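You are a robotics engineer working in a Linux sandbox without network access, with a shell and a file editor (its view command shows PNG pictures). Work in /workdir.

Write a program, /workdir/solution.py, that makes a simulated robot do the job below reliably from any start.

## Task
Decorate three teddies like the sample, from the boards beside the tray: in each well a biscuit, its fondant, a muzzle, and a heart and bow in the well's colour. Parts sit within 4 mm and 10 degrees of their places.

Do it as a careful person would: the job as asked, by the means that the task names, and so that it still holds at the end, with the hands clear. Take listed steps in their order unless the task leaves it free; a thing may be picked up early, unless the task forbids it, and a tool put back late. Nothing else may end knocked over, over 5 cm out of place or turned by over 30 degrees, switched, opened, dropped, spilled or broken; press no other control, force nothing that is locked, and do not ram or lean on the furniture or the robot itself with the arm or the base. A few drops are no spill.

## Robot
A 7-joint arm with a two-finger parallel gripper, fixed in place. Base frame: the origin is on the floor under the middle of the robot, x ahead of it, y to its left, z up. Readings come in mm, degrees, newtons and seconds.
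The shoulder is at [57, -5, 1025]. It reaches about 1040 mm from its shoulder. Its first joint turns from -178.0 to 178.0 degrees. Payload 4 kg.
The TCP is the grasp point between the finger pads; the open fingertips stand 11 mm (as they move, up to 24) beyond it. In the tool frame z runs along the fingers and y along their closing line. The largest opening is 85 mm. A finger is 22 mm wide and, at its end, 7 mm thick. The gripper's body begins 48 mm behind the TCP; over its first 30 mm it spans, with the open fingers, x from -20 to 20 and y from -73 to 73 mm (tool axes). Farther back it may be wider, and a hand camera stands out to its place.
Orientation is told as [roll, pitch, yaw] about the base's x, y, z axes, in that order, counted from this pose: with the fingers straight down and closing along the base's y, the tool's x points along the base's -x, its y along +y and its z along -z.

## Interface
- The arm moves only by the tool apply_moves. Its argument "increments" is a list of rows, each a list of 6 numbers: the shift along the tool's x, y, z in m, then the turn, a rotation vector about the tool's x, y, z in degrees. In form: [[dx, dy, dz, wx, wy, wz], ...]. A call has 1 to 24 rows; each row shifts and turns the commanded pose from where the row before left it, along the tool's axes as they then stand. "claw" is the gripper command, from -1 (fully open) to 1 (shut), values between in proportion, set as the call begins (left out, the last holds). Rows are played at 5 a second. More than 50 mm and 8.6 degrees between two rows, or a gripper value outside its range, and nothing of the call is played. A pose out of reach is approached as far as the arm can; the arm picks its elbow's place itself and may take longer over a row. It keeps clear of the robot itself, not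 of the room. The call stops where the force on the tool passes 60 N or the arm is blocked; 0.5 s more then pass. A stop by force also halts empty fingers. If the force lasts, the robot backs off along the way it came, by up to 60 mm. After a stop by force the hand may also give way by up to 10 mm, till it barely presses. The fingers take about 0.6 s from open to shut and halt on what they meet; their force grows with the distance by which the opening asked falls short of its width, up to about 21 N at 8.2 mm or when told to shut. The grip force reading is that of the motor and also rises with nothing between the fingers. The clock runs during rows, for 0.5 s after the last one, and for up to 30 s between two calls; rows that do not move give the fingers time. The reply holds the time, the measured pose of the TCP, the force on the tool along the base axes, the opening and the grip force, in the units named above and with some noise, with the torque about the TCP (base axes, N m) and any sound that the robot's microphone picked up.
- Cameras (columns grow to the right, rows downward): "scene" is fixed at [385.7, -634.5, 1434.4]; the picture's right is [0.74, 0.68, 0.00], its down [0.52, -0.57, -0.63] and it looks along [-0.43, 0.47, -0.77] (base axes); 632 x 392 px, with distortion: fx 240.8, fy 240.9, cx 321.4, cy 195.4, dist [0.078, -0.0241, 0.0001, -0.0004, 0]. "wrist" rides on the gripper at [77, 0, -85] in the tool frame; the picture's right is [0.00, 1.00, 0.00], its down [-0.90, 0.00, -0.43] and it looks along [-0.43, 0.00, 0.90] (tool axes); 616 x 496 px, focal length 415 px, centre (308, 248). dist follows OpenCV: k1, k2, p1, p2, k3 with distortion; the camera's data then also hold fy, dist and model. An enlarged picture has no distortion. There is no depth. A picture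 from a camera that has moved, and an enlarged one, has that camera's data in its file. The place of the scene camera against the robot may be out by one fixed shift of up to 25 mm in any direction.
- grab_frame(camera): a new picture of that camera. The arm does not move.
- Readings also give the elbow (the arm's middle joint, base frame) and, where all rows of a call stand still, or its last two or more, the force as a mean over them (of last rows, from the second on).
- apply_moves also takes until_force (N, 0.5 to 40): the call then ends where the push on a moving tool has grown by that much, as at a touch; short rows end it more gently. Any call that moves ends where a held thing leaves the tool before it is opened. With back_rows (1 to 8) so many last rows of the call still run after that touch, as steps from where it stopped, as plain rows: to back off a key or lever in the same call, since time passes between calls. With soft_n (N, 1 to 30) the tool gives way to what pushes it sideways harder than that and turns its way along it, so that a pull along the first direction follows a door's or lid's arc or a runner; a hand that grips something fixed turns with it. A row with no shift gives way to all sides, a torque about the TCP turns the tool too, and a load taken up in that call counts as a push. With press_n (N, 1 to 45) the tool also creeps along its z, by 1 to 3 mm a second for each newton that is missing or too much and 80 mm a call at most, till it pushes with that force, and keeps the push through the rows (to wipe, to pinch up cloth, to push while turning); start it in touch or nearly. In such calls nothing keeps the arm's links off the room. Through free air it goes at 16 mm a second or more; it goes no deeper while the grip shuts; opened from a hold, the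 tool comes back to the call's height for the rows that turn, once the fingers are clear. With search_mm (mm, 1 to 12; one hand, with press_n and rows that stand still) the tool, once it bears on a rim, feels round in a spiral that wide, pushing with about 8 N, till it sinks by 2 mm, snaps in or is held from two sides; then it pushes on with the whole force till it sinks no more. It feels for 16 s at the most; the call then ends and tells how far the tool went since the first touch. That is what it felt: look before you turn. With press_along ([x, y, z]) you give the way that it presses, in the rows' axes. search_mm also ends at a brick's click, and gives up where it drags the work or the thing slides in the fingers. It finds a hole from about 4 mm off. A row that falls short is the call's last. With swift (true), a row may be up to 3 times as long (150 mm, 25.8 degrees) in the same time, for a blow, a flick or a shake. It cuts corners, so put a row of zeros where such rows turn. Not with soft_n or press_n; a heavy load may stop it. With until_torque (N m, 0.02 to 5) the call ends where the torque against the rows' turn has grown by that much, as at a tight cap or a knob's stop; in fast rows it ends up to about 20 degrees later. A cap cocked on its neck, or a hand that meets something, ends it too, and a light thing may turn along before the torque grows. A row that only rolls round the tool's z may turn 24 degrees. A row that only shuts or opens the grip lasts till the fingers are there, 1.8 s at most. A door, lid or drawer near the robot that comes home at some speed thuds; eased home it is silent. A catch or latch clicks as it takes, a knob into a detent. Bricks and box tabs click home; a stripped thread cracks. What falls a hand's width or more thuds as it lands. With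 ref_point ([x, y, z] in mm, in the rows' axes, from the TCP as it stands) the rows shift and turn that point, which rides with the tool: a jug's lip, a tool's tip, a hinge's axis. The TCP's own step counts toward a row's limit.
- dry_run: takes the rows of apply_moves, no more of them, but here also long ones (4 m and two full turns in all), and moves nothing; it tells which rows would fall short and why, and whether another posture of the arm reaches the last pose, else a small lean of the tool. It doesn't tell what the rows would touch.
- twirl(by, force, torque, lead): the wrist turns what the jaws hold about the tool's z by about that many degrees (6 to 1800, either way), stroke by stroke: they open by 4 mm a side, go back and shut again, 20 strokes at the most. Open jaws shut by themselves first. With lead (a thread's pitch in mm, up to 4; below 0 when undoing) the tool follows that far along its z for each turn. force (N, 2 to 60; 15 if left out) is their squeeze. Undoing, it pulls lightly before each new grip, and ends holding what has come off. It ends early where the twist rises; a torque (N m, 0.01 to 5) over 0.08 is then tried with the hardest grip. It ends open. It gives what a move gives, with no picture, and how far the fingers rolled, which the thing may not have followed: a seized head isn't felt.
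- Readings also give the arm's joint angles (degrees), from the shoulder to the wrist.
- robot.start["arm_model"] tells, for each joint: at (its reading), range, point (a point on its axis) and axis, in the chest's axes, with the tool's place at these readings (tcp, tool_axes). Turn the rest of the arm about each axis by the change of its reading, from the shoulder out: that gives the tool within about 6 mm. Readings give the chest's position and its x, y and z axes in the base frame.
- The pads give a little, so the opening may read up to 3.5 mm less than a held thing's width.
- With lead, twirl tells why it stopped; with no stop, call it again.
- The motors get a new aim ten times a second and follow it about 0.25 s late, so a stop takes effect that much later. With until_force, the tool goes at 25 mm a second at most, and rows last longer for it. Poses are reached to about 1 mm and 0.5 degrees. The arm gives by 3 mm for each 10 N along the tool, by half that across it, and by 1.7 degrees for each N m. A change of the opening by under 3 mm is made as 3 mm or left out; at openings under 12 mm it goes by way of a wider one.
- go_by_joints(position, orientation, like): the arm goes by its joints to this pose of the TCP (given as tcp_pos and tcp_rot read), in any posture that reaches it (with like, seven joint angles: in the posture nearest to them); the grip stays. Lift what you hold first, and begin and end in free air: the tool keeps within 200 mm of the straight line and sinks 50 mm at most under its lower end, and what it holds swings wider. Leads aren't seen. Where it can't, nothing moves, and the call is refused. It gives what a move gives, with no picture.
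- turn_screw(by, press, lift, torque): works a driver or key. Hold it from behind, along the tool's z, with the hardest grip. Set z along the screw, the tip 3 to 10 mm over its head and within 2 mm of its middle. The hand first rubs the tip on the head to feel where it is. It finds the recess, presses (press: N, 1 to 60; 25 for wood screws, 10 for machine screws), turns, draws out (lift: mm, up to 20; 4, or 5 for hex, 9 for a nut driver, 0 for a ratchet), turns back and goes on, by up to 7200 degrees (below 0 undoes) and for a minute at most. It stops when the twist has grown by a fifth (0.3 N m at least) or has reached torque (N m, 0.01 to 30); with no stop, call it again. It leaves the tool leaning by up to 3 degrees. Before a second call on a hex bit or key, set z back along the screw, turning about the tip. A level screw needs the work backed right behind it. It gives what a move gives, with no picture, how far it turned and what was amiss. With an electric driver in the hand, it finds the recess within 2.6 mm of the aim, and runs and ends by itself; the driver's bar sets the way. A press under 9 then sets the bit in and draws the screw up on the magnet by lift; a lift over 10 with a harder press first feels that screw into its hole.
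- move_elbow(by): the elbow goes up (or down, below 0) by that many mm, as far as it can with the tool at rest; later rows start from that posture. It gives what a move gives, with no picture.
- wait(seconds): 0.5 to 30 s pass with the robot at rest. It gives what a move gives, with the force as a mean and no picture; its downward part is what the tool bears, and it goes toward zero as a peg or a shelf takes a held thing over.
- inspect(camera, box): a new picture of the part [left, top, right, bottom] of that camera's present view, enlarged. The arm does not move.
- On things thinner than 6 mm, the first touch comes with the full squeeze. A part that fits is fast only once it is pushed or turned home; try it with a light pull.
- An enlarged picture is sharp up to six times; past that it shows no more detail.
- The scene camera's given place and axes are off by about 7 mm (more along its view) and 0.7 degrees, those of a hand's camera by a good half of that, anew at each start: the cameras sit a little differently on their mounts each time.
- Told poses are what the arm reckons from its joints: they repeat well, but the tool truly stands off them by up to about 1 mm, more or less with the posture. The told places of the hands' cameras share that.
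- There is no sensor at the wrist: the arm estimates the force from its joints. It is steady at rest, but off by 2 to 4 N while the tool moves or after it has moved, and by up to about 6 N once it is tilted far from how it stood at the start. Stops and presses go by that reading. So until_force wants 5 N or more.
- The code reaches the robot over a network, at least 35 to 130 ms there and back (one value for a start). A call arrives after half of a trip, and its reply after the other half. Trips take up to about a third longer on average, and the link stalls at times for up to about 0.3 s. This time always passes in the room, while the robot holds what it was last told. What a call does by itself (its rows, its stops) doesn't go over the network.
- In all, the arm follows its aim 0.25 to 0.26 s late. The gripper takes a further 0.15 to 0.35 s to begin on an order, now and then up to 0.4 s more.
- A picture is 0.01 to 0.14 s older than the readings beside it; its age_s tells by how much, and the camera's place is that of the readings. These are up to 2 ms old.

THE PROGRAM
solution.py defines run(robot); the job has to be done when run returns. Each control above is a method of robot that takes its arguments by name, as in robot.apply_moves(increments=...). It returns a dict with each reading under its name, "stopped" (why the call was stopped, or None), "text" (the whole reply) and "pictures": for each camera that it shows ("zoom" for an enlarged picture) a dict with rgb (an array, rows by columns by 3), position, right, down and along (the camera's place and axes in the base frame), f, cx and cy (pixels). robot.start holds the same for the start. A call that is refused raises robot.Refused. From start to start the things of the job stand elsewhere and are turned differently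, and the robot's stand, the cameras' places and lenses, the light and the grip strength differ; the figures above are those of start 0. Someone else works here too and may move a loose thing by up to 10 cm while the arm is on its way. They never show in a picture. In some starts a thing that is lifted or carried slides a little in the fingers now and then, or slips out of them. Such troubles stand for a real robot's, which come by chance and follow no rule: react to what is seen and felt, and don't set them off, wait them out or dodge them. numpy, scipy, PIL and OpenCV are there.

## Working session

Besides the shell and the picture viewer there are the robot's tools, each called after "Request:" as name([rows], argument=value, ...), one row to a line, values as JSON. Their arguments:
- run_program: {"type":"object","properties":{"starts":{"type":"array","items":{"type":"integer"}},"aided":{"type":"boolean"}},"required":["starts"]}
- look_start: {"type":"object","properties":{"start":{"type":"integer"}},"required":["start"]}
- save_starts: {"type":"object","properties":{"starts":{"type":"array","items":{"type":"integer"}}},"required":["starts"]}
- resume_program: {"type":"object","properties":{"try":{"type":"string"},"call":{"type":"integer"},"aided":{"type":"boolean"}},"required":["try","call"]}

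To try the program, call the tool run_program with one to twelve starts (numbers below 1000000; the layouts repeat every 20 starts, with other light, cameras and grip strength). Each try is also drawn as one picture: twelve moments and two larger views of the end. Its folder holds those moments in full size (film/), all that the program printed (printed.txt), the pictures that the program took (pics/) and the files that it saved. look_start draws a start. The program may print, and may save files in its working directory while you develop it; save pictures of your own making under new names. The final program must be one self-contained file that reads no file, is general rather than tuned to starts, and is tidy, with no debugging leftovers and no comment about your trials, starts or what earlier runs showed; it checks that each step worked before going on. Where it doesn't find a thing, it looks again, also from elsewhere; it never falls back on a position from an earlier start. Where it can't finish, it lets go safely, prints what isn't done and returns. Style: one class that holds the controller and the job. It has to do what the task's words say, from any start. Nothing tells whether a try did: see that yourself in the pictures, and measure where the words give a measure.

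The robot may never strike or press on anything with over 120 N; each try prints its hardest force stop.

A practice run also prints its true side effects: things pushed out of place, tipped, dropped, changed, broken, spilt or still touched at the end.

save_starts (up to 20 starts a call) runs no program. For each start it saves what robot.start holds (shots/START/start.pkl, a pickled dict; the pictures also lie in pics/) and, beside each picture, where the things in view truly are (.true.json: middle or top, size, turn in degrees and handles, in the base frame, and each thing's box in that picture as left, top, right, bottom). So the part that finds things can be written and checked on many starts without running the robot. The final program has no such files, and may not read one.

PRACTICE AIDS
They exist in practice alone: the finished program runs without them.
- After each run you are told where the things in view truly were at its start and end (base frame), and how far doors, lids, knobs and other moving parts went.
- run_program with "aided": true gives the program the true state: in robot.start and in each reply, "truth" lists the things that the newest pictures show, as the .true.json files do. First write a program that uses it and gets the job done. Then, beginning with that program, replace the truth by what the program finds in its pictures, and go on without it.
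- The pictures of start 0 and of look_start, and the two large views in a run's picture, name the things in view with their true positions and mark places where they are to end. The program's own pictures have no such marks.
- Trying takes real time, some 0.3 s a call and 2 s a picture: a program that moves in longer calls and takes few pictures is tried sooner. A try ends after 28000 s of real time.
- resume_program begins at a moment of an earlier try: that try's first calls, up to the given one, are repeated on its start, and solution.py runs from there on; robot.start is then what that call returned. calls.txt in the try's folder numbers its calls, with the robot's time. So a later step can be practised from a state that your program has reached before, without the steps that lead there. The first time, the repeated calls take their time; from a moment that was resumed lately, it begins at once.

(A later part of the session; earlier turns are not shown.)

Request:
run_program(starts=[100,101,102,103,104,105,106,107,108,109,110,111], aided=true)

```text
start 100: the program ran to its end; ended at 488 s after 363 calls; force stops 0; side effects: none; picture: runs/018_start100/film.png
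truly, at the start (base frame, mm): teddy tray middle [463.0, 505.0, 754.0], turned -38.0 degrees; bare teddy biscuit middle [195.0, 785.0, 765.0], turned -45.0 degrees; fondant teddy cover middle [612.0, 364.0, 764.0], turned -43.0 degrees; sugar muzzle middle [184.0, 658.0, 764.0], turned -45.0 degrees; tummy heart middle [661.0, 208.0, 764.0], turned -43.0 degrees; sugar bow middle [553.0, 267.0, 765.0], turned -43.0 degrees; bare teddy biscuit middle [253.0, 727.0, 765.0], turned -45.0 degrees; fondant teddy cover middle [673.0, 309.0, 764.0], turned -43.0 degrees; sugar muzzle middle [216.0, 627.0, 764.0], turned -45.0 degrees; tummy heart middle [544.0, 316.0, 764.0], turned -43.0 degrees; sugar bow middle [612.0, 213.0, 765.0], turned -43.0 degrees; bare teddy biscuit middle [311.0, 669.0, 765.0], turned -45.0 degrees; fondant teddy cover middle [733.0, 253.0, 764.0], turned -43.0 degrees; sugar muzzle middle [248.0, 595.0, 764.0], turned -45.0 degrees; tummy heart middle [602.0, 262.0, 764.0], turned -43.0 degrees; sugar bow middle [671.0, 159.0, 764.0], turned -43.0 degrees
truly, at the end (base frame, mm): teddy tray middle [463.0, 505.0, 754.0], turned -38.0 degrees; bare teddy biscuit middle [398.0, 561.0, 758.0], turned -38.0 degrees; fondant teddy cover middle [398.0, 561.0, 763.0], turned -38.0 degrees; sugar muzzle middle [401.0, 566.0, 767.0], turned -47.0 degrees; tummy heart middle [388.0, 548.0, 767.0], turned -38.0 degrees; sugar bow middle [412.0, 580.0, 767.0], turned -38.0 degrees; bare teddy biscuit middle [465.0, 508.0, 758.0], turned -38.0 degrees; fondant teddy cover middle [465.0, 508.0, 763.0], turned -38.0 degrees; sugar muzzle middle [469.0, 514.0, 767.0], turned -47.0 degrees; tummy heart middle [456.0, 496.0, 767.0], turned -39.0 degrees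; sugar bow middle [481.0, 527.0, 767.0], turned -38.0 degrees; bare teddy biscuit middle [534.0, 456.0, 758.0], turned -38.0 degrees; fondant teddy cover middle [535.0, 456.0, 763.0], turned -39.0 degrees; sugar muzzle middle [538.0, 461.0, 767.0], turned -48.0 degrees; tummy heart middle [525.0, 442.0, 767.0], turned -38.0 degrees; sugar bow middle [548.0, 474.0, 767.0], turned -39.0 degrees
All three teddies are decorated.
worst [2. 1. 0.] 
cpu 27 pics 94 notes 0 slips 0

start 101: the program ran to its end; ended at 515 s after 354 calls; force stops 0; side effects: none; picture: runs/018_start101/film.png
truly, at the start (base frame, mm): teddy tray middle [463.0, 442.0, 754.0], turned -53.0 degrees; bare teddy biscuit middle [180.0, 729.0, 765.0], turned -49.0 degrees; fondant teddy cover middle [613.0, 294.0, 764.0], turned -45.0 degrees; tummy heart middle [655.0, 135.0, 764.0], turned -45.0 degrees; sugar bow middle [549.0, 199.0, 765.0], turned -45.0 degrees; bare teddy biscuit middle [234.0, 668.0, 765.0], turned -49.0 degrees; fondant teddy cover middle [671.0, 235.0, 764.0], turned -45.0 degrees; tummy heart middle [542.0, 249.0, 764.0], turned -45.0 degrees; sugar bow middle [606.0, 142.0, 765.0], turned -45.0 degrees; bare teddy biscuit middle [288.0, 606.0, 765.0], turned -49.0 degrees; fondant teddy cover middle [729.0, 177.0, 764.0], turned -45.0 degrees; tummy heart middle [599.0, 192.0, 764.0], turned -45.0 degrees; sugar bow middle [662.0, 86.0, 764.0], turned -45.0 degrees; drying board middle [634.0, 199.0, 756.0], turned -45.0 degrees
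truly, at the end (base frame, mm): teddy tray middle [463.0, 442.0, 754.0], turned -53.0 degrees; bare teddy biscuit middle [415.0, 513.0, 758.0], turned -53.0 degrees; fondant teddy cover middle [416.0, 513.0, 763.0], turned -53.0 degrees; sugar muzzle middle [420.0, 517.0, 767.0], turned -48.0 degrees; tummy heart middle [403.0, 503.0, 767.0], turned -54.0 degrees; sugar bow middle [433.0, 527.0, 767.0], turned -53.0 degrees; bare teddy biscuit middle [467.0, 445.0, 758.0], turned -54.0 degrees; fondant teddy cover middle [467.0, 445.0, 763.0], turned -54.0 degrees; sugar muzzle middle [472.0, 449.0, 767.0], turned -48.0 degrees; tummy heart middle [454.0, 435.0, 767.0], turned -56.0 degrees; sugar bow middle [484.0, 458.0, 767.0], turned -53.0 degrees; bare teddy biscuit middle [518.0, 376.0, 758.0], turned -53.0 degrees; fondant teddy cover middle [519.0, 376.0, 763.0], turned -52.0 degrees; sugar muzzle middle [524.0, 380.0, 767.0], turned -48.0 degrees; tummy heart middle [506.0, 366.0, 767.0], turned -55.0 degrees; sugar bow middle [537.0, 389.0, 767.0], turned -52.0 degrees
truly, parts that move: kitchen scale tare button slides from 0 (shut) to 2 (open) mm: -0 at the start, -0 to -0 on the way, -0 at the end; pink gift box lid turns from 0 (shut) to 125 (open) degrees: -0 at the start, -0 to -0 on the way, -0 at the end
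All three teddies are decorated.
worst [1.6 3.  0. ] 
cpu 33 pics 95 notes 0 slips 0

start 102: the program ran to its end; ended at 484 s after 360 calls; force stops 0; side effects: none; picture: runs/018_start102/film.png
truly, at the start (base frame, mm): teddy tray middle [465.0, 310.0, 754.0], turned -55.0 degrees; bare teddy biscuit middle [203.0, 612.0, 765.0], turned -39.0 degrees; fondant teddy cover middle [654.0, 192.0, 764.0], turned -47.0 degrees; sugar muzzle middle [205.0, 485.0, 764.0], turned -39.0 degrees; tummy heart middle [692.0, 33.0, 764.0], turned -47.0 degrees; sugar bow middle [588.0, 99.0, 765.0], turned -47.0 degrees; bare teddy biscuit middle [266.0, 560.0, 765.0], turned -39.0 degrees; fondant teddy cover middle [711.0, 133.0, 764.0], turned -47.0 degrees; sugar muzzle middle [240.0, 456.0, 764.0], turned -39.0 degrees; tummy heart middle [582.0, 149.0, 764.0], turned -47.0 degrees; sugar bow middle [643.0, 41.0, 765.0], turned -47.0 degrees; bare teddy biscuit middle [330.0, 508.0, 765.0], turned -39.0 degrees; fondant teddy cover middle [767.0, 73.0, 764.0], turned -47.0 degrees; sugar muzzle middle [275.0, 428.0, 764.0], turned -39.0 degrees; tummy heart middle [637.0, 91.0, 764.0], turned -47.0 degrees; sugar bow middle [698.0, -17.0, 764.0], turned -47.0 degrees
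truly, at the end (base frame, mm): teddy tray middle [465.0, 310.0, 754.0], turned -55.0 degrees; bare teddy biscuit middle [420.0, 382.0, 758.0], turned -54.0 degrees; fondant teddy cover middle [419.0, 382.0, 763.0], turned -54.0 degrees; sugar muzzle middle [425.0, 385.0, 767.0], turned -39.0 degrees; tummy heart middle [406.0, 373.0, 767.0], turned -55.0 degrees; sugar bow middle [437.0, 395.0, 767.0], turned -53.0 degrees; bare teddy biscuit middle [469.0, 311.0, 758.0], turned -54.0 degrees; fondant teddy cover middle [470.0, 311.0, 763.0], turned -54.0 degrees; sugar muzzle middle [474.0, 317.0, 767.0], turned -39.0 degrees; tummy heart middle [456.0, 302.0, 767.0], turned -57.0 degrees; sugar bow middle [488.0, 325.0, 767.0], turned -54.0 degrees; bare teddy biscuit middle [519.0, 242.0, 758.0], turned -54.0 degrees; fondant teddy cover middle [519.0, 242.0, 763.0], turned -54.0 degrees; sugar muzzle middle [524.0, 246.0, 767.0], turned -39.0 degrees; tummy heart middle [505.0, 232.0, 767.0], turned -55.0 degrees; sugar bow middle [537.0, 255.0, 767.0], turned -54.0 degrees
truly, parts that move: kitchen scale tare button slides from 0 (shut) to 2 (open) mm: -0 at the start, -0 to -0 on the way, -0 at the end; pink gift box lid turns from 0 (shut) to 125 (open) degrees: -0 at the start, -0 to -0 on the way, -0 at the end
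All three teddies are decorated.
worst [2.2 2.  0. ] 
cpu 29 pics 94 notes 1 slips 0

start 103: the program ran to its end; ended at 498 s after 368 calls; force stops 0; side effects: none; picture: runs/018_start103/film.png
truly, at the start (base frame, mm): teddy tray middle [389.0, 408.0, 754.0], turned -47.0 degrees; bare teddy biscuit middle [144.0, 705.0, 765.0], turned -52.0 degrees; fondant teddy cover middle [553.0, 265.0, 764.0], turned -39.0 degrees; tummy heart middle [611.0, 112.0, 764.0], turned -39.0 degrees; sugar bow middle [499.0, 165.0, 765.0], turned -39.0 degrees; bare teddy biscuit middle [195.0, 641.0, 765.0], turned -52.0 degrees; fondant teddy cover middle [617.0, 213.0, 764.0], turned -39.0 degrees; tummy heart middle [487.0, 213.0, 764.0], turned -39.0 degrees; sugar bow middle [561.0, 114.0, 765.0], turned -39.0 degrees; bare teddy biscuit middle [246.0, 577.0, 765.0], turned -52.0 degrees; fondant teddy cover middle [680.0, 161.0, 764.0], turned -39.0 degrees; tummy heart middle [549.0, 163.0, 764.0], turned -39.0 degrees; sugar bow middle [623.0, 63.0, 764.0], turned -39.0 degrees; drying board middle [584.0, 173.0, 756.0], turned -39.0 degrees; kitchen scale tare button middle [786.0, 188.0, 769.0], slid to -0.0 (shut 0.0, open 2.0)
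truly, at the end (base frame, mm): teddy tray middle [389.0, 408.0, 754.0], turned -47.0 degrees; bare teddy biscuit middle [334.0, 473.0, 758.0], turned -46.0 degrees; fondant teddy cover middle [333.0, 474.0, 763.0], turned -47.0 degrees; sugar muzzle middle [338.0, 478.0, 767.0], turned -53.0 degrees; tummy heart middle [321.0, 462.0, 767.0], turned -48.0 degrees; sugar bow middle [350.0, 489.0, 767.0], turned -47.0 degrees; bare teddy biscuit middle [392.0, 411.0, 758.0], turned -47.0 degrees; fondant teddy cover middle [392.0, 411.0, 763.0], turned -47.0 degrees; sugar muzzle middle [397.0, 416.0, 767.0], turned -53.0 degrees; tummy heart middle [381.0, 400.0, 767.0], turned -49.0 degrees; sugar bow middle [409.0, 426.0, 767.0], turned -46.0 degrees; bare teddy biscuit middle [450.0, 347.0, 758.0], turned -47.0 degrees; fondant teddy cover middle [451.0, 347.0, 763.0], turned -47.0 degrees; sugar muzzle middle [456.0, 352.0, 767.0], turned -53.0 degrees; tummy heart middle [439.0, 337.0, 767.0], turned -49.0 degrees; sugar bow middle [468.0, 363.0, 767.0], turned -47.0 degrees
truly, parts that move: kitchen scale tare button slides from 0 (shut) to 2 (open) mm: -0 at the start, -0 to -0 on the way, -0 at the end
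All three teddies are decorated.
worst [1.4 2.  0. ] 
cpu 38 pics 96 notes 0 slips 0

start 104: the program ran to its end; ended at 533 s after 380 calls; force stops 0; side effects: none; picture: runs/018_start104/film.png
truly, at the start (base frame, mm): teddy tray middle [407.0, 411.0, 754.0], turned -35.0 degrees; bare teddy biscuit middle [148.0, 677.0, 765.0], turned -42.0 degrees; fondant teddy cover middle [594.0, 261.0, 764.0], turned -45.0 degrees; tummy heart middle [637.0, 102.0, 764.0], turned -45.0 degrees; sugar bow middle [531.0, 166.0, 765.0], turned -45.0 degrees; bare teddy biscuit middle [209.0, 622.0, 765.0], turned -42.0 degrees; fondant teddy cover middle [652.0, 203.0, 764.0], turned -45.0 degrees; tummy heart middle [524.0, 215.0, 764.0], turned -45.0 degrees; sugar bow middle [587.0, 109.0, 765.0], turned -45.0 degrees; bare teddy biscuit middle [269.0, 566.0, 765.0], turned -42.0 degrees; fondant teddy cover middle [710.0, 145.0, 764.0], turned -45.0 degrees; tummy heart middle [580.0, 159.0, 764.0], turned -45.0 degrees; sugar bow middle [644.0, 53.0, 764.0], turned -45.0 degrees; drying board middle [616.0, 166.0, 756.0], turned -45.0 degrees; rolling pin middle [608.0, 452.0, 763.0], turned 170.0 degrees
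truly, at the end (base frame, mm): teddy tray middle [407.0, 411.0, 754.0], turned -35.0 degrees; bare teddy biscuit middle [339.0, 464.0, 758.0], turned -35.0 degrees; fondant teddy cover middle [340.0, 463.0, 763.0], turned -36.0 degrees; sugar muzzle middle [343.0, 469.0, 767.0], turned -45.0 degrees; tummy heart middle [329.0, 450.0, 767.0], turned -37.0 degrees; sugar bow middle [353.0, 481.0, 767.0], turned -36.0 degrees; bare teddy biscuit middle [410.0, 414.0, 758.0], turned -36.0 degrees; fondant teddy cover middle [410.0, 414.0, 763.0], turned -36.0 degrees; sugar muzzle middle [414.0, 419.0, 767.0], turned -45.0 degrees; tummy heart middle [401.0, 401.0, 767.0], turned -37.0 degrees; sugar bow middle [423.0, 432.0, 767.0], turned -35.0 degrees; bare teddy biscuit middle [480.0, 364.0, 758.0], turned -35.0 degrees; fondant teddy cover middle [479.0, 364.0, 763.0], turned -36.0 degrees; sugar muzzle middle [484.0, 369.0, 767.0], turned -46.0 degrees; tummy heart middle [470.0, 351.0, 767.0], turned -37.0 degrees; sugar bow middle [493.0, 382.0, 767.0], turned -36.0 degrees
truly, parts that move: pink gift box lid turns from 0 (shut) to 125 (open) degrees: -0 at the start, -0 to -0 on the way, -0 at the end; kitchen scale tare button slides from 0 (shut) to 2 (open) mm: -0 at the start, -0 to -0 on the way, -0 at the end
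All three teddies are decorated.
worst [1.7 2.  0. ] 
cpu 31 pics 102 notes 5 slips 0

start 105: the program ran to its end; ended at 160 s after 101 calls; force stops 0; side effects: none; picture: runs/018_start105/film.png
truly, at the start (base frame, mm): teddy tray middle [536.0, 327.0, 754.0], turned -48.0 degrees; bare teddy biscuit middle [299.0, 609.0, 765.0], turned -49.0 degrees; fondant teddy cover middle [700.0, 188.0, 764.0], turned -37.0 degrees; sugar muzzle middle [279.0, 484.0, 764.0], turned -49.0 degrees; tummy heart middle [764.0, 38.0, 764.0], turned -37.0 degrees; sugar bow middle [650.0, 86.0, 765.0], turned -37.0 degrees; bare teddy biscuit middle [353.0, 547.0, 765.0], turned -49.0 degrees; fondant teddy cover middle [766.0, 139.0, 764.0], turned -37.0 degrees; sugar muzzle middle [309.0, 450.0, 764.0], turned -49.0 degrees; tummy heart middle [636.0, 134.0, 764.0], turned -37.0 degrees; sugar bow middle [714.0, 38.0, 765.0], turned -37.0 degrees; bare teddy biscuit middle [406.0, 485.0, 765.0], turned -49.0 degrees; fondant teddy cover middle [831.0, 90.0, 764.0], turned -37.0 degrees; sugar muzzle middle [338.0, 416.0, 764.0], turned -49.0 degrees; tummy heart middle [700.0, 86.0, 764.0], turned -37.0 degrees; sugar bow middle [778.0, -10.0, 764.0], turned -37.0 degrees
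truly, at the end (base frame, mm): teddy tray middle [479.0, 267.0, 754.0], turned -48.0 degrees; bare teddy biscuit middle [299.0, 609.0, 765.0], turned -49.0 degrees; fondant teddy cover middle [700.0, 188.0, 764.0], turned -37.0 degrees; sugar muzzle middle [279.0, 484.0, 764.0], turned -49.0 degrees; bare teddy biscuit middle [353.0, 547.0, 765.0], turned -49.0 degrees; fondant teddy cover middle [766.0, 139.0, 764.0], turned -37.0 degrees; sugar muzzle middle [309.0, 450.0, 764.0], turned -49.0 degrees; tummy heart middle [636.0, 134.0, 764.0], turned -37.0 degrees; bare teddy biscuit middle [406.0, 485.0, 765.0], turned -49.0 degrees; fondant teddy cover middle [831.0, 90.0, 764.0], turned -37.0 degrees; sugar muzzle middle [338.0, 416.0, 764.0], turned -49.0 degrees; rolling pin middle [749.0, 381.0, 763.0], turned 170.0 degrees; biscuit board middle [313.0, 513.0, 756.0], turned -49.0 degrees; drying board middle [734.0, 98.0, 756.0], turned -37.0 degrees; fondant heart middle [762.0, 534.0, 759.0]; heart cutter middle [637.0, 635.0, 760.0], turned -45.0 degrees
truly, parts that move: pink gift box lid turns from 0 (shut) to 125 (open) degrees: -0 at the start, -0 to -0 on the way, -0 at the end
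Cannot go on: the sample cannot be read
Not done: biscuit in the pink well, fondant in the pink well, muzzle in the pink well, heart in the pink well, bow in the pink well, biscuit in the purple well, fondant in the purple well, muzzle in the purple well, heart in the purple well, bow in the purple well, biscuit in the green well, fondant in the green well, muzzle in the green well, heart in the green well, bow in the green well
worst [311.7  11.    0. ] bis0 152.7/1/0 bis1 228.4/1/0 bis2 309.6/1/0 fon0 311.7/11/0 fon1 232.8/11/0 fon2 161.5/11/0 muz0 120.2/0/0 muz1 205.7/0/0 muz2 291.5/0/0 hea0 292.5/11/0 hea1 207.6/11/0 hea2 124.2/11/0 bow0 unseen bow1 unseen bow2 unseen
cpu 50 pics 38 notes 39 slips 0

start 106: the program ran to its end; ended at 499 s after 351 calls; force stops 0; side effects: none; picture: runs/018_start106/film.png
truly, at the start (base frame, mm): teddy tray middle [438.0, 437.0, 754.0], turned -48.0 degrees; bare teddy biscuit middle [195.0, 714.0, 765.0], turned -45.0 degrees; fondant teddy cover middle [594.0, 303.0, 764.0], turned -41.0 degrees; sugar muzzle middle [185.0, 588.0, 764.0], turned -45.0 degrees; tummy heart middle [649.0, 148.0, 764.0], turned -41.0 degrees; sugar bow middle [538.0, 204.0, 765.0], turned -41.0 degrees; bare teddy biscuit middle [253.0, 656.0, 765.0], turned -45.0 degrees; fondant teddy cover middle [656.0, 250.0, 764.0], turned -41.0 degrees; sugar muzzle middle [216.0, 556.0, 764.0], turned -45.0 degrees; tummy heart middle [527.0, 252.0, 764.0], turned -41.0 degrees; sugar bow middle [599.0, 152.0, 765.0], turned -41.0 degrees; bare teddy biscuit middle [311.0, 598.0, 765.0], turned -45.0 degrees; fondant teddy cover middle [719.0, 196.0, 764.0], turned -41.0 degrees; sugar muzzle middle [248.0, 524.0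, 764.0], turned -45.0 degrees; tummy heart middle [588.0, 200.0, 764.0], turned -41.0 degrees; sugar bow middle [660.0, 99.0, 764.0], turned -41.0 degrees
truly, at the end (base frame, mm): teddy tray middle [438.0, 437.0, 754.0], turned -48.0 degrees; bare teddy biscuit middle [385.0, 504.0, 758.0], turned -48.0 degrees; fondant teddy cover middle [385.0, 504.0, 763.0], turned -49.0 degrees; sugar muzzle middle [390.0, 508.0, 767.0], turned -31.0 degrees; tummy heart middle [373.0, 494.0, 767.0], turned -50.0 degrees; sugar bow middle [402.0, 519.0, 767.0], turned -48.0 degrees; bare teddy biscuit middle [441.0, 440.0, 758.0], turned -48.0 degrees; fondant teddy cover middle [441.0, 441.0, 763.0], turned -48.0 degrees; sugar muzzle middle [447.0, 444.0, 767.0], turned -44.0 degrees; tummy heart middle [429.0, 430.0, 767.0], turned -50.0 degrees; sugar bow middle [458.0, 456.0, 767.0], turned -48.0 degrees; bare teddy biscuit middle [498.0, 376.0, 758.0], turned -49.0 degrees; fondant teddy cover middle [499.0, 375.0, 763.0], turned -49.0 degrees; sugar muzzle middle [504.0, 379.0, 767.0], turned -44.0 degrees; tummy heart middle [487.0, 365.0, 767.0], turned -49.0 degrees; sugar bow middle [515.0, 390.0, 767.0], turned -48.0 degrees
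truly, parts that move: kitchen scale tare button slides from 0 (shut) to 2 (open) mm: -0 at the start, -0 to -0 on the way, -0 at the end; pink gift box lid turns from 0 (shut) to 125 (open) degrees: -0 at the start, -0 to -0 on the way, -0 at the end
All three teddies are decorated.
worst [1.9 2.  0. ] 
cpu 28 pics 95 notes 1 slips 0

start 107: the program ran to its end; ended at 182 s after 103 calls; force stops 0; side effects: none; picture: runs/018_start107/film.png
truly, at the start (base frame, mm): teddy tray middle [525.0, 380.0, 754.0], turned -44.0 degrees; bare teddy biscuit middle [270.0, 639.0, 765.0], turned -49.0 degrees; fondant teddy cover middle [675.0, 214.0, 764.0], turned -39.0 degrees; tummy heart middle [735.0, 61.0, 764.0], turned -39.0 degrees; sugar bow middle [623.0, 113.0, 765.0], turned -39.0 degrees; bare teddy biscuit middle [324.0, 577.0, 765.0], turned -49.0 degrees; fondant teddy cover middle [739.0, 163.0, 764.0], turned -39.0 degrees; tummy heart middle [610.0, 161.0, 764.0], turned -39.0 degrees; sugar bow middle [685.0, 63.0, 765.0], turned -39.0 degrees; bare teddy biscuit middle [378.0, 515.0, 765.0], turned -49.0 degrees; fondant teddy cover middle [803.0, 111.0, 764.0], turned -39.0 degrees; tummy heart middle [672.0, 111.0, 764.0], turned -39.0 degrees; sugar bow middle [748.0, 13.0, 764.0], turned -39.0 degrees; drying board middle [707.0, 122.0, 756.0], turned -39.0 degrees
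truly, at the end (base frame, mm): teddy tray middle [525.0, 380.0, 754.0], turned -44.0 degrees; bare teddy biscuit middle [270.0, 639.0, 765.0], turned -49.0 degrees; fondant teddy cover middle [675.0, 214.0, 764.0], turned -39.0 degrees; tummy heart middle [735.0, 61.0, 764.0], turned -39.0 degrees; sugar bow middle [623.0, 113.0, 765.0], turned -39.0 degrees; bare teddy biscuit middle [324.0, 577.0, 765.0], turned -49.0 degrees; fondant teddy cover middle [739.0, 163.0, 764.0], turned -39.0 degrees; tummy heart middle [610.0, 161.0, 764.0], turned -39.0 degrees; sugar bow middle [685.0, 63.0, 765.0], turned -39.0 degrees; bare teddy biscuit middle [378.0, 515.0, 765.0], turned -49.0 degrees; fondant teddy cover middle [803.0, 111.0, 764.0], turned -39.0 degrees; sugar muzzle middle [310.0, 446.0, 764.0], turned -49.0 degrees; tummy heart middle [672.0, 111.0, 764.0], turned -39.0 degrees; sugar bow middle [748.0, 13.0, 764.0], turned -39.0 degrees; rolling pin middle [714.0, 416.0, 763.0], turned 170.0 degrees; biscuit board middle [285.0, 543.0, 756.0], turned -49.0 degrees
Cannot go on: the camera cannot be calibrated on the tray
Not done: biscuit in the pink well, fondant in the pink well, muzzle in the pink well, heart in the pink well, bow in the pink well, biscuit in the purple well, fondant in the purple well, muzzle in the purple well, heart in the purple well, bow in the purple well, biscuit in the green well, fondant in the green well, muzzle in the green well, heart in the green well, bow in the green well
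worst [373.6   5.    0. ] bis0 114.1/5/0 bis1 199.8/5/0 bis2 285.7/5/0 fon0 309.8/5/0 fon1 224.0/5/0 fon2 138.6/5/0 muz0 160.8/0/0 muz1 230.1/0/0 muz2 307.9/0/0 hea0 311.7/5/0 hea1 230.3/5/0 hea2 154.2/5/0 bow0 373.6/5/0 bow1 296.9/5/0 bow2 227.0/5/0
cpu 20 pics 20 notes 59 slips 0

start 108: the program ran to its end; ended at 652 s after 512 calls; force stops 0; side effects: none; picture: runs/018_start108/film.png
truly, at the start (base frame, mm): teddy tray middle [552.0, 323.0, 754.0], turned -58.0 degrees; bare teddy biscuit middle [300.0, 614.0, 765.0], turned -51.0 degrees; fondant teddy cover middle [705.0, 179.0, 764.0], turned -38.0 degrees; sugar muzzle middle [277.0, 489.0, 764.0], turned -51.0 degrees; tummy heart middle [768.0, 27.0, 764.0], turned -38.0 degrees; sugar bow middle [654.0, 77.0, 765.0], turned -38.0 degrees; bare teddy biscuit middle [352.0, 550.0, 765.0], turned -51.0 degrees; fondant teddy cover middle [770.0, 129.0, 764.0], turned -38.0 degrees; sugar muzzle middle [306.0, 454.0, 764.0], turned -51.0 degrees; tummy heart middle [641.0, 125.0, 764.0], turned -38.0 degrees; sugar bow middle [718.0, 28.0, 765.0], turned -38.0 degrees; bare teddy biscuit middle [404.0, 487.0, 765.0], turned -51.0 degrees; fondant teddy cover middle [835.0, 79.0, 764.0], turned -38.0 degrees; sugar muzzle middle [335.0, 419.0, 764.0], turned -51.0 degrees; tummy heart middle [704.0, 76.0, 764.0], turned -38.0 degrees; sugar bow middle [781.0, -21.0, 764.0], turned -38.0 degrees
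truly, at the end (base frame, mm): teddy tray middle [552.0, 323.0, 754.0], turned -58.0 degrees; bare teddy biscuit middle [511.0, 399.0, 758.0], turned -58.0 degrees; fondant teddy cover middle [511.0, 399.0, 763.0], turned -59.0 degrees; sugar muzzle middle [429.0, 416.0, 752.0], turned 165.0 degrees; tummy heart middle [497.0, 390.0, 767.0], turned -60.0 degrees; sugar bow middle [531.0, 411.0, 767.0], turned -59.0 degrees; bare teddy biscuit middle [557.0, 326.0, 758.0], turned -58.0 degrees; fondant teddy cover middle [557.0, 326.0, 763.0], turned -59.0 degrees; sugar muzzle middle [562.0, 329.0, 767.0], turned -44.0 degrees; tummy heart middle [543.0, 318.0, 767.0], turned -61.0 degrees; sugar bow middle [577.0, 337.0, 767.0], turned -59.0 degrees; bare teddy biscuit middle [601.0, 253.0, 758.0], turned -58.0 degrees; fondant teddy cover middle [601.0, 253.0, 763.0], turned -59.0 degrees; sugar muzzle middle [606.0, 256.0, 767.0], turned -49.0 degrees; tummy heart middle [587.0, 244.0, 767.0], turned -60.0 degrees; sugar bow middle [621.0, 263.0, 767.0], turned -59.0 degrees
truly, parts that move: pink gift box lid turns from 0 (shut) to 125 (open) degrees: -0 at the start, -0 to -0 on the way, -0 at the end; kitchen scale tare button slides from 0 (shut) to 2 (open) mm: -0 at the start, -0 to -0 on the way, -0 at the end
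Not done: muzzle in the pink well
worst [86.2  3.   0. ] muz0 86.2/0/0 bow1 2.5/1/0
cpu 44 pics 173 notes 19 slips 1

start 109: the program ran to its end; ended at 492 s after 369 calls; force stops 0; side effects: none; picture: runs/018_start109/film.png
truly, at the start (base frame, mm): teddy tray middle [438.0, 395.0, 754.0], turned -47.0 degrees; bare teddy biscuit middle [176.0, 655.0, 765.0], turned -41.0 degrees; fondant teddy cover middle [620.0, 229.0, 764.0], turned -49.0 degrees; sugar muzzle middle [175.0, 528.0, 764.0], turned -41.0 degrees; tummy heart middle [652.0, 68.0, 764.0], turned -49.0 degrees; sugar bow middle [550.0, 139.0, 765.0], turned -49.0 degrees; bare teddy biscuit middle [238.0, 601.0, 765.0], turned -41.0 degrees; fondant teddy cover middle [674.0, 167.0, 764.0], turned -49.0 degrees; sugar muzzle middle [209.0, 499.0, 764.0], turned -41.0 degrees; tummy heart middle [547.0, 188.0, 764.0], turned -49.0 degrees; sugar bow middle [603.0, 78.0, 765.0], turned -49.0 degrees; bare teddy biscuit middle [300.0, 548.0, 765.0], turned -41.0 degrees; fondant teddy cover middle [728.0, 106.0, 764.0], turned -49.0 degrees; sugar muzzle middle [243.0, 469.0, 764.0], turned -41.0 degrees; tummy heart middle [599.0, 128.0, 764.0], turned -49.0 degrees; sugar bow middle [656.0, 18.0, 764.0], turned -49.0 degrees
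truly, at the end (base frame, mm): teddy tray middle [438.0, 395.0, 754.0], turned -47.0 degrees; bare teddy biscuit middle [382.0, 461.0, 758.0], turned -48.0 degrees; fondant teddy cover middle [383.0, 460.0, 763.0], turned -47.0 degrees; sugar muzzle middle [387.0, 465.0, 767.0], turned -39.0 degrees; tummy heart middle [371.0, 450.0, 767.0], turned -49.0 degrees; sugar bow middle [399.0, 476.0, 767.0], turned -47.0 degrees; bare teddy biscuit middle [440.0, 397.0, 758.0], turned -46.0 degrees; fondant teddy cover middle [441.0, 398.0, 763.0], turned -47.0 degrees; sugar muzzle middle [444.0, 404.0, 767.0], turned -31.0 degrees; tummy heart middle [429.0, 387.0, 767.0], turned -50.0 degrees; sugar bow middle [457.0, 413.0, 767.0], turned -46.0 degrees; bare teddy biscuit middle [500.0, 336.0, 758.0], turned -47.0 degrees; fondant teddy cover middle [500.0, 336.0, 763.0], turned -48.0 degrees; sugar muzzle middle [505.0, 341.0, 767.0], turned -32.0 degrees; tummy heart middle [488.0, 324.0, 767.0], turned -50.0 degrees; sugar bow middle [516.0, 350.0, 767.0], turned -47.0 degrees
truly, parts that move: pink gift box lid turns from 0 (shut) to 125 (open) degrees: -0 at the start, -0 to -0 on the way, -0 at the end; kitchen scale tare button slides from 0 (shut) to 2 (open) mm: -0 at the start, -0 to -0 on the way, -0 at the end
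All three teddies are decorated.
worst [2.5 3.  0. ] muz1 2.5/0/0
cpu 33 pics 95 notes 0 slips 0

start 110: the program ran to its end; ended at 510 s after 357 calls; force stops 0; side effects: none; picture: runs/018_start110/film.png
truly, at the start (base frame, mm): teddy tray middle [446.0, 383.0, 754.0], turned -43.0 degrees; bare teddy biscuit middle [191.0, 646.0, 765.0], turned -42.0 degrees; fondant teddy cover middle [601.0, 219.0, 764.0], turned -40.0 degrees; sugar muzzle middle [187.0, 519.0, 764.0], turned -42.0 degrees; tummy heart middle [656.0, 65.0, 764.0], turned -40.0 degrees; sugar bow middle [545.0, 119.0, 765.0], turned -40.0 degrees; bare teddy biscuit middle [252.0, 591.0, 765.0], turned -42.0 degrees; fondant teddy cover middle [663.0, 166.0, 764.0], turned -40.0 degrees; sugar muzzle middle [220.0, 489.0, 764.0], turned -42.0 degrees; tummy heart middle [534.0, 168.0, 764.0], turned -40.0 degrees; sugar bow middle [606.0, 68.0, 765.0], turned -40.0 degrees; bare teddy biscuit middle [313.0, 536.0, 765.0], turned -42.0 degrees; fondant teddy cover middle [726.0, 113.0, 764.0], turned -40.0 degrees; sugar muzzle middle [254.0, 459.0, 764.0], turned -42.0 degrees; tummy heart middle [595.0, 116.0, 764.0], turned -40.0 degrees; sugar bow middle [667.0, 16.0, 764.0], turned -40.0 degrees
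truly, at the end (base frame, mm): teddy tray middle [446.0, 383.0, 754.0], turned -43.0 degrees; bare teddy biscuit middle [386.0, 445.0, 758.0], turned -43.0 degrees; fondant teddy cover middle [387.0, 445.0, 763.0], turned -44.0 degrees; sugar muzzle middle [391.0, 449.0, 767.0], turned -42.0 degrees; tummy heart middle [375.0, 433.0, 767.0], turned -44.0 degrees; sugar bow middle [402.0, 461.0, 767.0], turned -43.0 degrees; bare teddy biscuit middle [448.0, 385.0, 758.0], turned -43.0 degrees; fondant teddy cover middle [448.0, 386.0, 763.0], turned -44.0 degrees; sugar muzzle middle [453.0, 391.0, 767.0], turned -42.0 degrees; tummy heart middle [437.0, 374.0, 767.0], turned -46.0 degrees; sugar bow middle [464.0, 402.0, 767.0], turned -43.0 degrees; bare teddy biscuit middle [511.0, 328.0, 758.0], turned -44.0 degrees; fondant teddy cover middle [511.0, 327.0, 763.0], turned -44.0 degrees; sugar muzzle middle [516.0, 331.0, 767.0], turned -42.0 degrees; tummy heart middle [500.0, 315.0, 767.0], turned -45.0 degrees; sugar bow middle [527.0, 343.0, 767.0], turned -43.0 degrees
truly, parts that move: kitchen scale tare button slides from 0 (shut) to 2 (open) mm: -0 at the start, -0 to -0 on the way, -0 at the end
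All three teddies are decorated.
worst [1.4 3.  0. ] 
cpu 29 pics 94 notes 0 slips 0

start 111: the program ran to its end; ended at 495 s after 373 calls; force stops 0; side effects: none; picture: runs/018_start111/film.png
truly, at the start (base frame, mm): teddy tray middle [445.0, 336.0, 754.0], turned -46.0 degrees; bare teddy biscuit middle [161.0, 600.0, 765.0], turned -43.0 degrees; fondant teddy cover middle [573.0, 188.0, 764.0], turned -44.0 degrees; sugar muzzle middle [155.0, 474.0, 764.0], turned -43.0 degrees; tummy heart middle [618.0, 30.0, 764.0], turned -44.0 degrees; sugar bow middle [511.0, 92.0, 765.0], turned -44.0 degrees; bare teddy biscuit middle [221.0, 545.0, 765.0], turned -43.0 degrees; fondant teddy cover middle [632.0, 131.0, 764.0], turned -44.0 degrees; sugar muzzle middle [189.0, 443.0, 764.0], turned -43.0 degrees; tummy heart middle [503.0, 141.0, 764.0], turned -44.0 degrees; sugar bow middle [569.0, 37.0, 765.0], turned -44.0 degrees; bare teddy biscuit middle [281.0, 490.0, 765.0], turned -43.0 degrees; fondant teddy cover middle [691.0, 74.0, 764.0], turned -44.0 degrees; sugar muzzle middle [222.0, 413.0, 764.0], turned -43.0 degrees; tummy heart middle [561.0, 86.0, 764.0], turned -44.0 degrees; sugar bow middle [626.0, -19.0, 764.0], turned -44.0 degrees
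truly, at the end (base frame, mm): teddy tray middle [445.0, 336.0, 754.0], turned -46.0 degrees; bare teddy biscuit middle [389.0, 400.0, 758.0], turned -46.0 degrees; fondant teddy cover middle [389.0, 400.0, 763.0], turned -46.0 degrees; sugar muzzle middle [393.0, 405.0, 767.0], turned -42.0 degrees; tummy heart middle [378.0, 389.0, 767.0], turned -47.0 degrees; sugar bow middle [405.0, 416.0, 767.0], turned -46.0 degrees; bare teddy biscuit middle [447.0, 338.0, 758.0], turned -46.0 degrees; fondant teddy cover middle [448.0, 338.0, 763.0], turned -46.0 degrees; sugar muzzle middle [452.0, 343.0, 767.0], turned -41.0 degrees; tummy heart middle [436.0, 328.0, 767.0], turned -46.0 degrees; sugar bow middle [464.0, 354.0, 767.0], turned -45.0 degrees; bare teddy biscuit middle [507.0, 277.0, 758.0], turned -46.0 degrees; fondant teddy cover middle [508.0, 277.0, 763.0], turned -46.0 degrees; sugar muzzle middle [513.0, 281.0, 767.0], turned -42.0 degrees; tummy heart middle [497.0, 266.0, 767.0], turned -48.0 degrees; sugar bow middle [525.0, 292.0, 767.0], turned -46.0 degrees
truly, parts that move: kitchen scale tare button slides from 0 (shut) to 2 (open) mm: -0 at the start, -0 to -0 on the way, -0 at the end; pink gift box lid turns from 0 (shut) to 125 (open) degrees: -0 at the start, -0 to -0 on the way, -0 at the end
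All three teddies are decorated.
worst [1.3 2.  0. ] 
cpu 28 pics 94 notes 0 slips 0
```

```bash
cd /workdir && echo ---105 && cut -c1-170 runs/018_start105/log.txt | head -30; echo ---107 && cut -c1-170 runs/018_start107/log.txt | head -24; python dev/digest.py runs/018_start10[24689]
```

```text
---105
  21 c5 p2 !! stop reach [508.2, 304.2, 892.1] 85.2
  22 c6 p2 !! stop reach [508.9, 303.4, 892.1] 85.2
  25 c8 p3 !! stop reach [525.6, 318.6, 861.0] 85.2
  26 c9 p3 !! stop reach [526.5, 318.5, 860.0] 85.2
  27 c11 p4 !! stop reach [527.1, 317.5, 860.1] 85.2
  28 c12 p4 !! stop reach [528.5, 317.0, 860.0] 85.2
  29 c14 p5 !! stop reach [528.2, 317.4, 858.8] 85.2
  30 c15 p5 !! stop reach [528.1, 317.4, 858.7] 85.2
  34 c19 p7 !! stop reach [582.0, 271.6, 814.9] 10.0
  35 c20 p7 !! stop reach [580.0, 273.0, 814.9] 10.0
  36 c21 p7 !! stop reach [578.1, 274.5, 814.9] 10.0
  37 c22 p7 !! stop reach [576.2, 276.0, 813.7] 10.0
  42 c23 p7 !! stop reach [568.2, 280.7, 801.2] 10.0
  42 c24 p7 !! stop reach [568.2, 281.9, 803.2] 10.0
  43 c25 p7 !! stop reach [567.3, 282.0, 804.3] 10.0
  43 c25 p7 cal [-1.39, 6.04, -23.29, 0.23, 0.12, 0.04] (532.7 329.7 777.3 y-47.9 t0.0) true(479 267 z750-759 y-48 t0) [-0.1  0.   4.9]
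  54 c30 p9 !! stop reach [265.7, 344.6, 958.1] 84.8
  55 c31 p9 !! stop reach [265.7, 344.3, 958.1] 84.8
  58 c33 p10 !! stop reach [265.7, 344.4, 958.1] 84.8
  58 c34 p10 !! stop reach [265.7, 344.3, 958.1] 84.8
  61 c36 p11 !! stop reach [265.7, 344.4, 958.1] 84.8
  62 c37 p11 !! stop reach [265.7, 344.4, 958.1] 84.8
  63 c39 p12 !! stop reach [265.7, 344.3, 958.1] 84.8
  64 c40 p12 !! stop reach [265.7, 344.4, 958.1] 84.8
  64 c41 p13   locate fondant None
  69 c44 p14 !! stop reach [589.8, 379.7, 956.7] 84.8
  70 c45 p14 !! stop reach [587.0, 380.0, 957.8] 84.8
  90 c55 p19 !! stop reach [536.6, 386.8, 959.3] 84.8
  90 c56 p19 !! stop reach [537.0, 386.7, 959.6] 84.8
  96 c60 p21 !! stop reach [392.7, 373.0, 957.3] 84.8
---107
  22 c5 p2 !! stop reach [490.8, 347.6, 910.2] 85.2
  22 c6 p2 !! stop reach [491.6, 346.7, 910.9] 85.2
  24 c8 p3 !! stop reach [504.3, 359.7, 886.0] 85.2
  25 c9 p3 !! stop reach [505.6, 359.2, 885.1] 85.2
  26 c11 p4 !! stop reach [506.8, 358.3, 884.9] 85.2
  27 c12 p4 !! stop reach [507.1, 357.8, 883.0] 85.2
  28 c14 p5 !! stop reach [507.2, 357.7, 883.1] 85.2
  29 c15 p5 !! stop reach [507.2, 357.7, 883.1] 85.2
  30 c17 p6 !! stop reach [509.7, 356.4, 882.2] 85.2
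  31 c18 p6 !! stop reach [511.8, 354.9, 881.3] 85.2
  32 c20 p7 !! stop reach [511.8, 355.0, 880.8] 10.0
  33 c21 p7 !! stop reach [511.8, 355.0, 880.8] 10.0
  34 c22 p7 !! stop reach [512.7, 355.2, 879.5] 10.0
  35 c23 p7 !! stop reach [513.1, 354.3, 879.6] 10.0
  65 c30 p7 !! stop reach [542.9, 335.8, 793.2] 10.0
  66 c31 p7 !! stop reach [542.3, 336.3, 791.9] 10.0
  66 c32 p7 !! stop reach [542.3, 336.6, 791.0] 10.0
  67 c33 p7 !! stop reach [541.1, 336.3, 793.0] 10.0
  68 c34 p7 !! stop reach [541.3, 336.2, 793.1] 10.0
  75 c37 p8 !! stop reach [493.3, 346.5, 909.6] 85.2
  76 c38 p8 !! stop reach [493.9, 346.1, 909.2] 85.2
  78 c40 p9 !! stop reach [505.1, 359.0, 885.5] 85.2
  79 c41 p9 !! stop reach [506.5, 358.2, 884.7] 85.2
  80 c43 p10 !! stop reach [506.5, 358.3, 884.7] 85.2
== runs/018_start102
2 bow: =0.5/0
== runs/018_start104
0 heart: !trayinf !trayinf !trayinf !trayinf ?p65(7,t0) =1.4/-1
2 bow: =0.9/0
== runs/018_start106
0 heart: ?p58(7,t0) =0.4/-1
2 bow: =0.1/0
== runs/018_start108
0 muzzle: S ?p60(-5,t180) ?p66(-5,t180) ?p69(-5,t180) ?p72(-5,t180) ?p79(-5,t180) !FAIL
0 heart: ?p82(7,t0) =1.0/-1
0 muzzle: ?p124(-5,t180) ?p127(-5,t180) ?p130(-5,t180) ?p137(-5,t180) !FAIL
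0 muzzle: ?p151(-5,t180) ?p154(-5,t180) ?p157(-5,t180) ?p164(-5,t180) !FAIL
== runs/018_start109
2 bow: =1.0/0
```

```bash
cd /workdir && grep -n -A28 "FILL 0 muzzle" runs/018_start108/log.txt | cut -c1-190 | head -50; grep '!!' runs/018_start104/log.txt runs/018_start102/log.txt runs/018_start106/log.txt | cut -c1-200
```

```text
72: 280 c193 p53 FILL 0 muzzle
73- 285 c197 p55   locate muzzle (277.4 488.6 762.2 y0.0 t0.0) m 0.99 dots 2
74- 285 c197 p55  measure muzzle None (277.5 488.7 762.7 y-58.4 t0.0) true(277 489 z762-767 y-51 t0) 
75- 285 c197 p55   choose 0 tilt 0 overlap 5.7 twist -34
76- 293 c204 p55   grip ask 9.1 w 13.2 F 9.1 overlap 6.0
77- 298 c206 p55 !! stop SLIP [455.9, 424.4, 800.6] 8.4
78- 298 c206 p55 !!  put failed muzzle true(429 416 z750-755 y165 t180)
79- 303 c212 p58 scan [456. 424.] [(430, 417)] true(429 416 z750-755 y165 t180)
80- 306 c216 p60   locate muzzle (429.6 415.9 752.8 y0.0 t0.0) m 1.00 dots 0
81- 306 c216 p60 !!  measure muzzle None None true(429 416 z750-755 y165 t180) 
82- 311 c220 p62 scan [701.  63.] [] true(606 256 z764-769 y-49 t0)
83- 313 c222 p63 scan [591.  -5.] [] true(606 256 z764-769 y-49 t0)
84- 317 c224 p64 scan [259. 495.] [(423, 419)] true(429 416 z750-755 y165 t180)
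85- 321 c228 p66   locate muzzle (429.5 415.7 751.7 y0.0 t0.0) m 0.99 dots 0
86- 321 c228 p66 !!  measure muzzle None None true(429 416 z750-755 y165 t180) 
87- 323 c230 p67 scan [357. 555.] [(427, 421)] true(429 416 z750-755 y165 t180)
88- 326 c234 p69   locate muzzle (429.5 415.9 752.4 y0.0 t0.0) m 1.00 dots 0
89- 326 c234 p69 !!  measure muzzle None None true(429 416 z750-755 y165 t180) 
90- 329 c236 p70 scan [518. 302.] [(433, 412)] true(562 329 z764-769 y-44 t0)
91- 332 c240 p72   locate muzzle (429.4 415.8 752.1 y0.0 t0.0) m 1.00 dots 0
92- 332 c240 p72 !!  measure muzzle None None true(429 416 z750-755 y165 t180) 
93- 335 c242 p73 scan [446. 610.] [] true(429 416 z750-755 y165 t180)
94- 339 c244 p74 scan [786. 115.] [] true(606 256 z764-769 y-49 t0)
95- 341 c246 p75 scan [741. -77.] [] true(606 256 z764-769 y-49 t0)
96- 344 c248 p76 scan [493. 134.] [] true(606 256 z764-769 y-49 t0)
97- 346 c250 p77 scan [357. 356.] [(427, 414)] true(429 416 z750-755 y165 t180)
98- 350 c254 p79   locate muzzle (429.5 415.8 752.5 y0.0 t0.0) m 1.00 dots 0
99- 350 c254 p79 !!  measure muzzle None None true(429 416 z750-755 y165 t180) 
100- 353 c256 p80 scan [262. 661.] [] true(429 416 z750-755 y165 t180)
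--
152: 531 c399 p118 FILL 0 muzzle
153- 535 c403 p120 scan [701.  63.] [] true(606 256 z764-769 y-49 t0)
154- 537 c405 p121 scan [591.  -6.] [] true(606 256 z764-769 y-49 t0)
155- 541 c407 p122 scan [259. 495.] [(423, 419)] true(429 416 z750-755 y165 t180)
156- 545 c411 p124   locate muzzle (429.3 415.8 751.3 y0.0 t0.0) m 1.00 dots 0
157- 545 c411 p124 !!  measure muzzle None None true(429 416 z750-755 y165 t180) 
158- 547 c413 p125 scan [357. 555.] [(427, 421)] true(429 416 z750-755 y165 t180)
159- 551 c417 p127   locate muzzle (429.5 415.7 751.7 y0.0 t0.0) m 0.99 dots 0
160- 551 c417 p127 !!  measure muzzle None None true(429 416 z750-755 y165 t180) 
161- 553 c419 p128 scan [519. 302.] [(433, 411)] true(562 329 z764-769 y-44 t0)
162- 556 c423 p130   locate muzzle (429.6 415.8 752.6 y0.0 t0.0) m 0.97 dots 0
163- 556 c423 p130 !!  measure muzzle None None true(429 416 z750-755 y165 t180) 
164- 558 c425 p131 scan [447. 610.] [] true(429 416 z750-755 y165 t180)
165- 562 c427 p132 scan [787. 115.] [] true(606 256 z764-769 y-49 t0)
166- 565 c429 p133 scan [741. -78.] [] true(606 256 z764-769 y-49 t0)
167- 567 c431 p134 scan [493. 134.] [] true(606 256 z764-769 y-49 t0)
168- 570 c433 p135 scan [357. 355.] [(426, 413)] true(429 416 z750-755 y165 t180)
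169- 573 c437 p137   locate muzzle (429.5 415.8 752.3 y0.0 t0.0) m 1.00 dots 0
170- 573 c437 p137 !!  measure muzzle None None true(429 416 z750-755 y165 t180) 
171- 576 c439 p138 scan [262. 661.] [] true(429 416 z750-755 y165 t180)
runs/018_start104/log.txt: 318 c214 p59 !! tray moved inf (406.2 409.2 754.4 y-35.3 t0.0) true(407 411 z750-759 y-35 t0)
runs/018_start104/log.txt: 324 c218 p61 !! tray moved inf (406.2 409.1 754.4 y-35.3 t0.0) true(407 411 z750-759 y-35 t0)
runs/018_start104/log.txt: 330 c222 p63 !! tray moved inf (406.1 409.2 754.4 y-35.3 t0.0) true(407 411 z750-759 y-35 t0)
runs/018_start104/log.txt: 336 c226 p65 !! tray moved inf (406.4 409.1 754.4 y-35.3 t0.0) true(407 411 z750-759 y-35 t0)
runs/018_start104/log.txt: 336 c226 p65 !!  measure heart None None true(580 159 z762-767 y-45 t0) 
runs/018_start102/log.txt: 352 c251 p65 !!   held heart [-0.7  2.9 -1.7  0. ] (458.9 304.6 775.0 y-53.9 t0.1) true(459 305 z776-781 y-56 t2) w 17.1
runs/018_start106/log.txt: 318 c216 p58 !!  measure heart None None true(527 252 z762-767 y-41 t0) 
```

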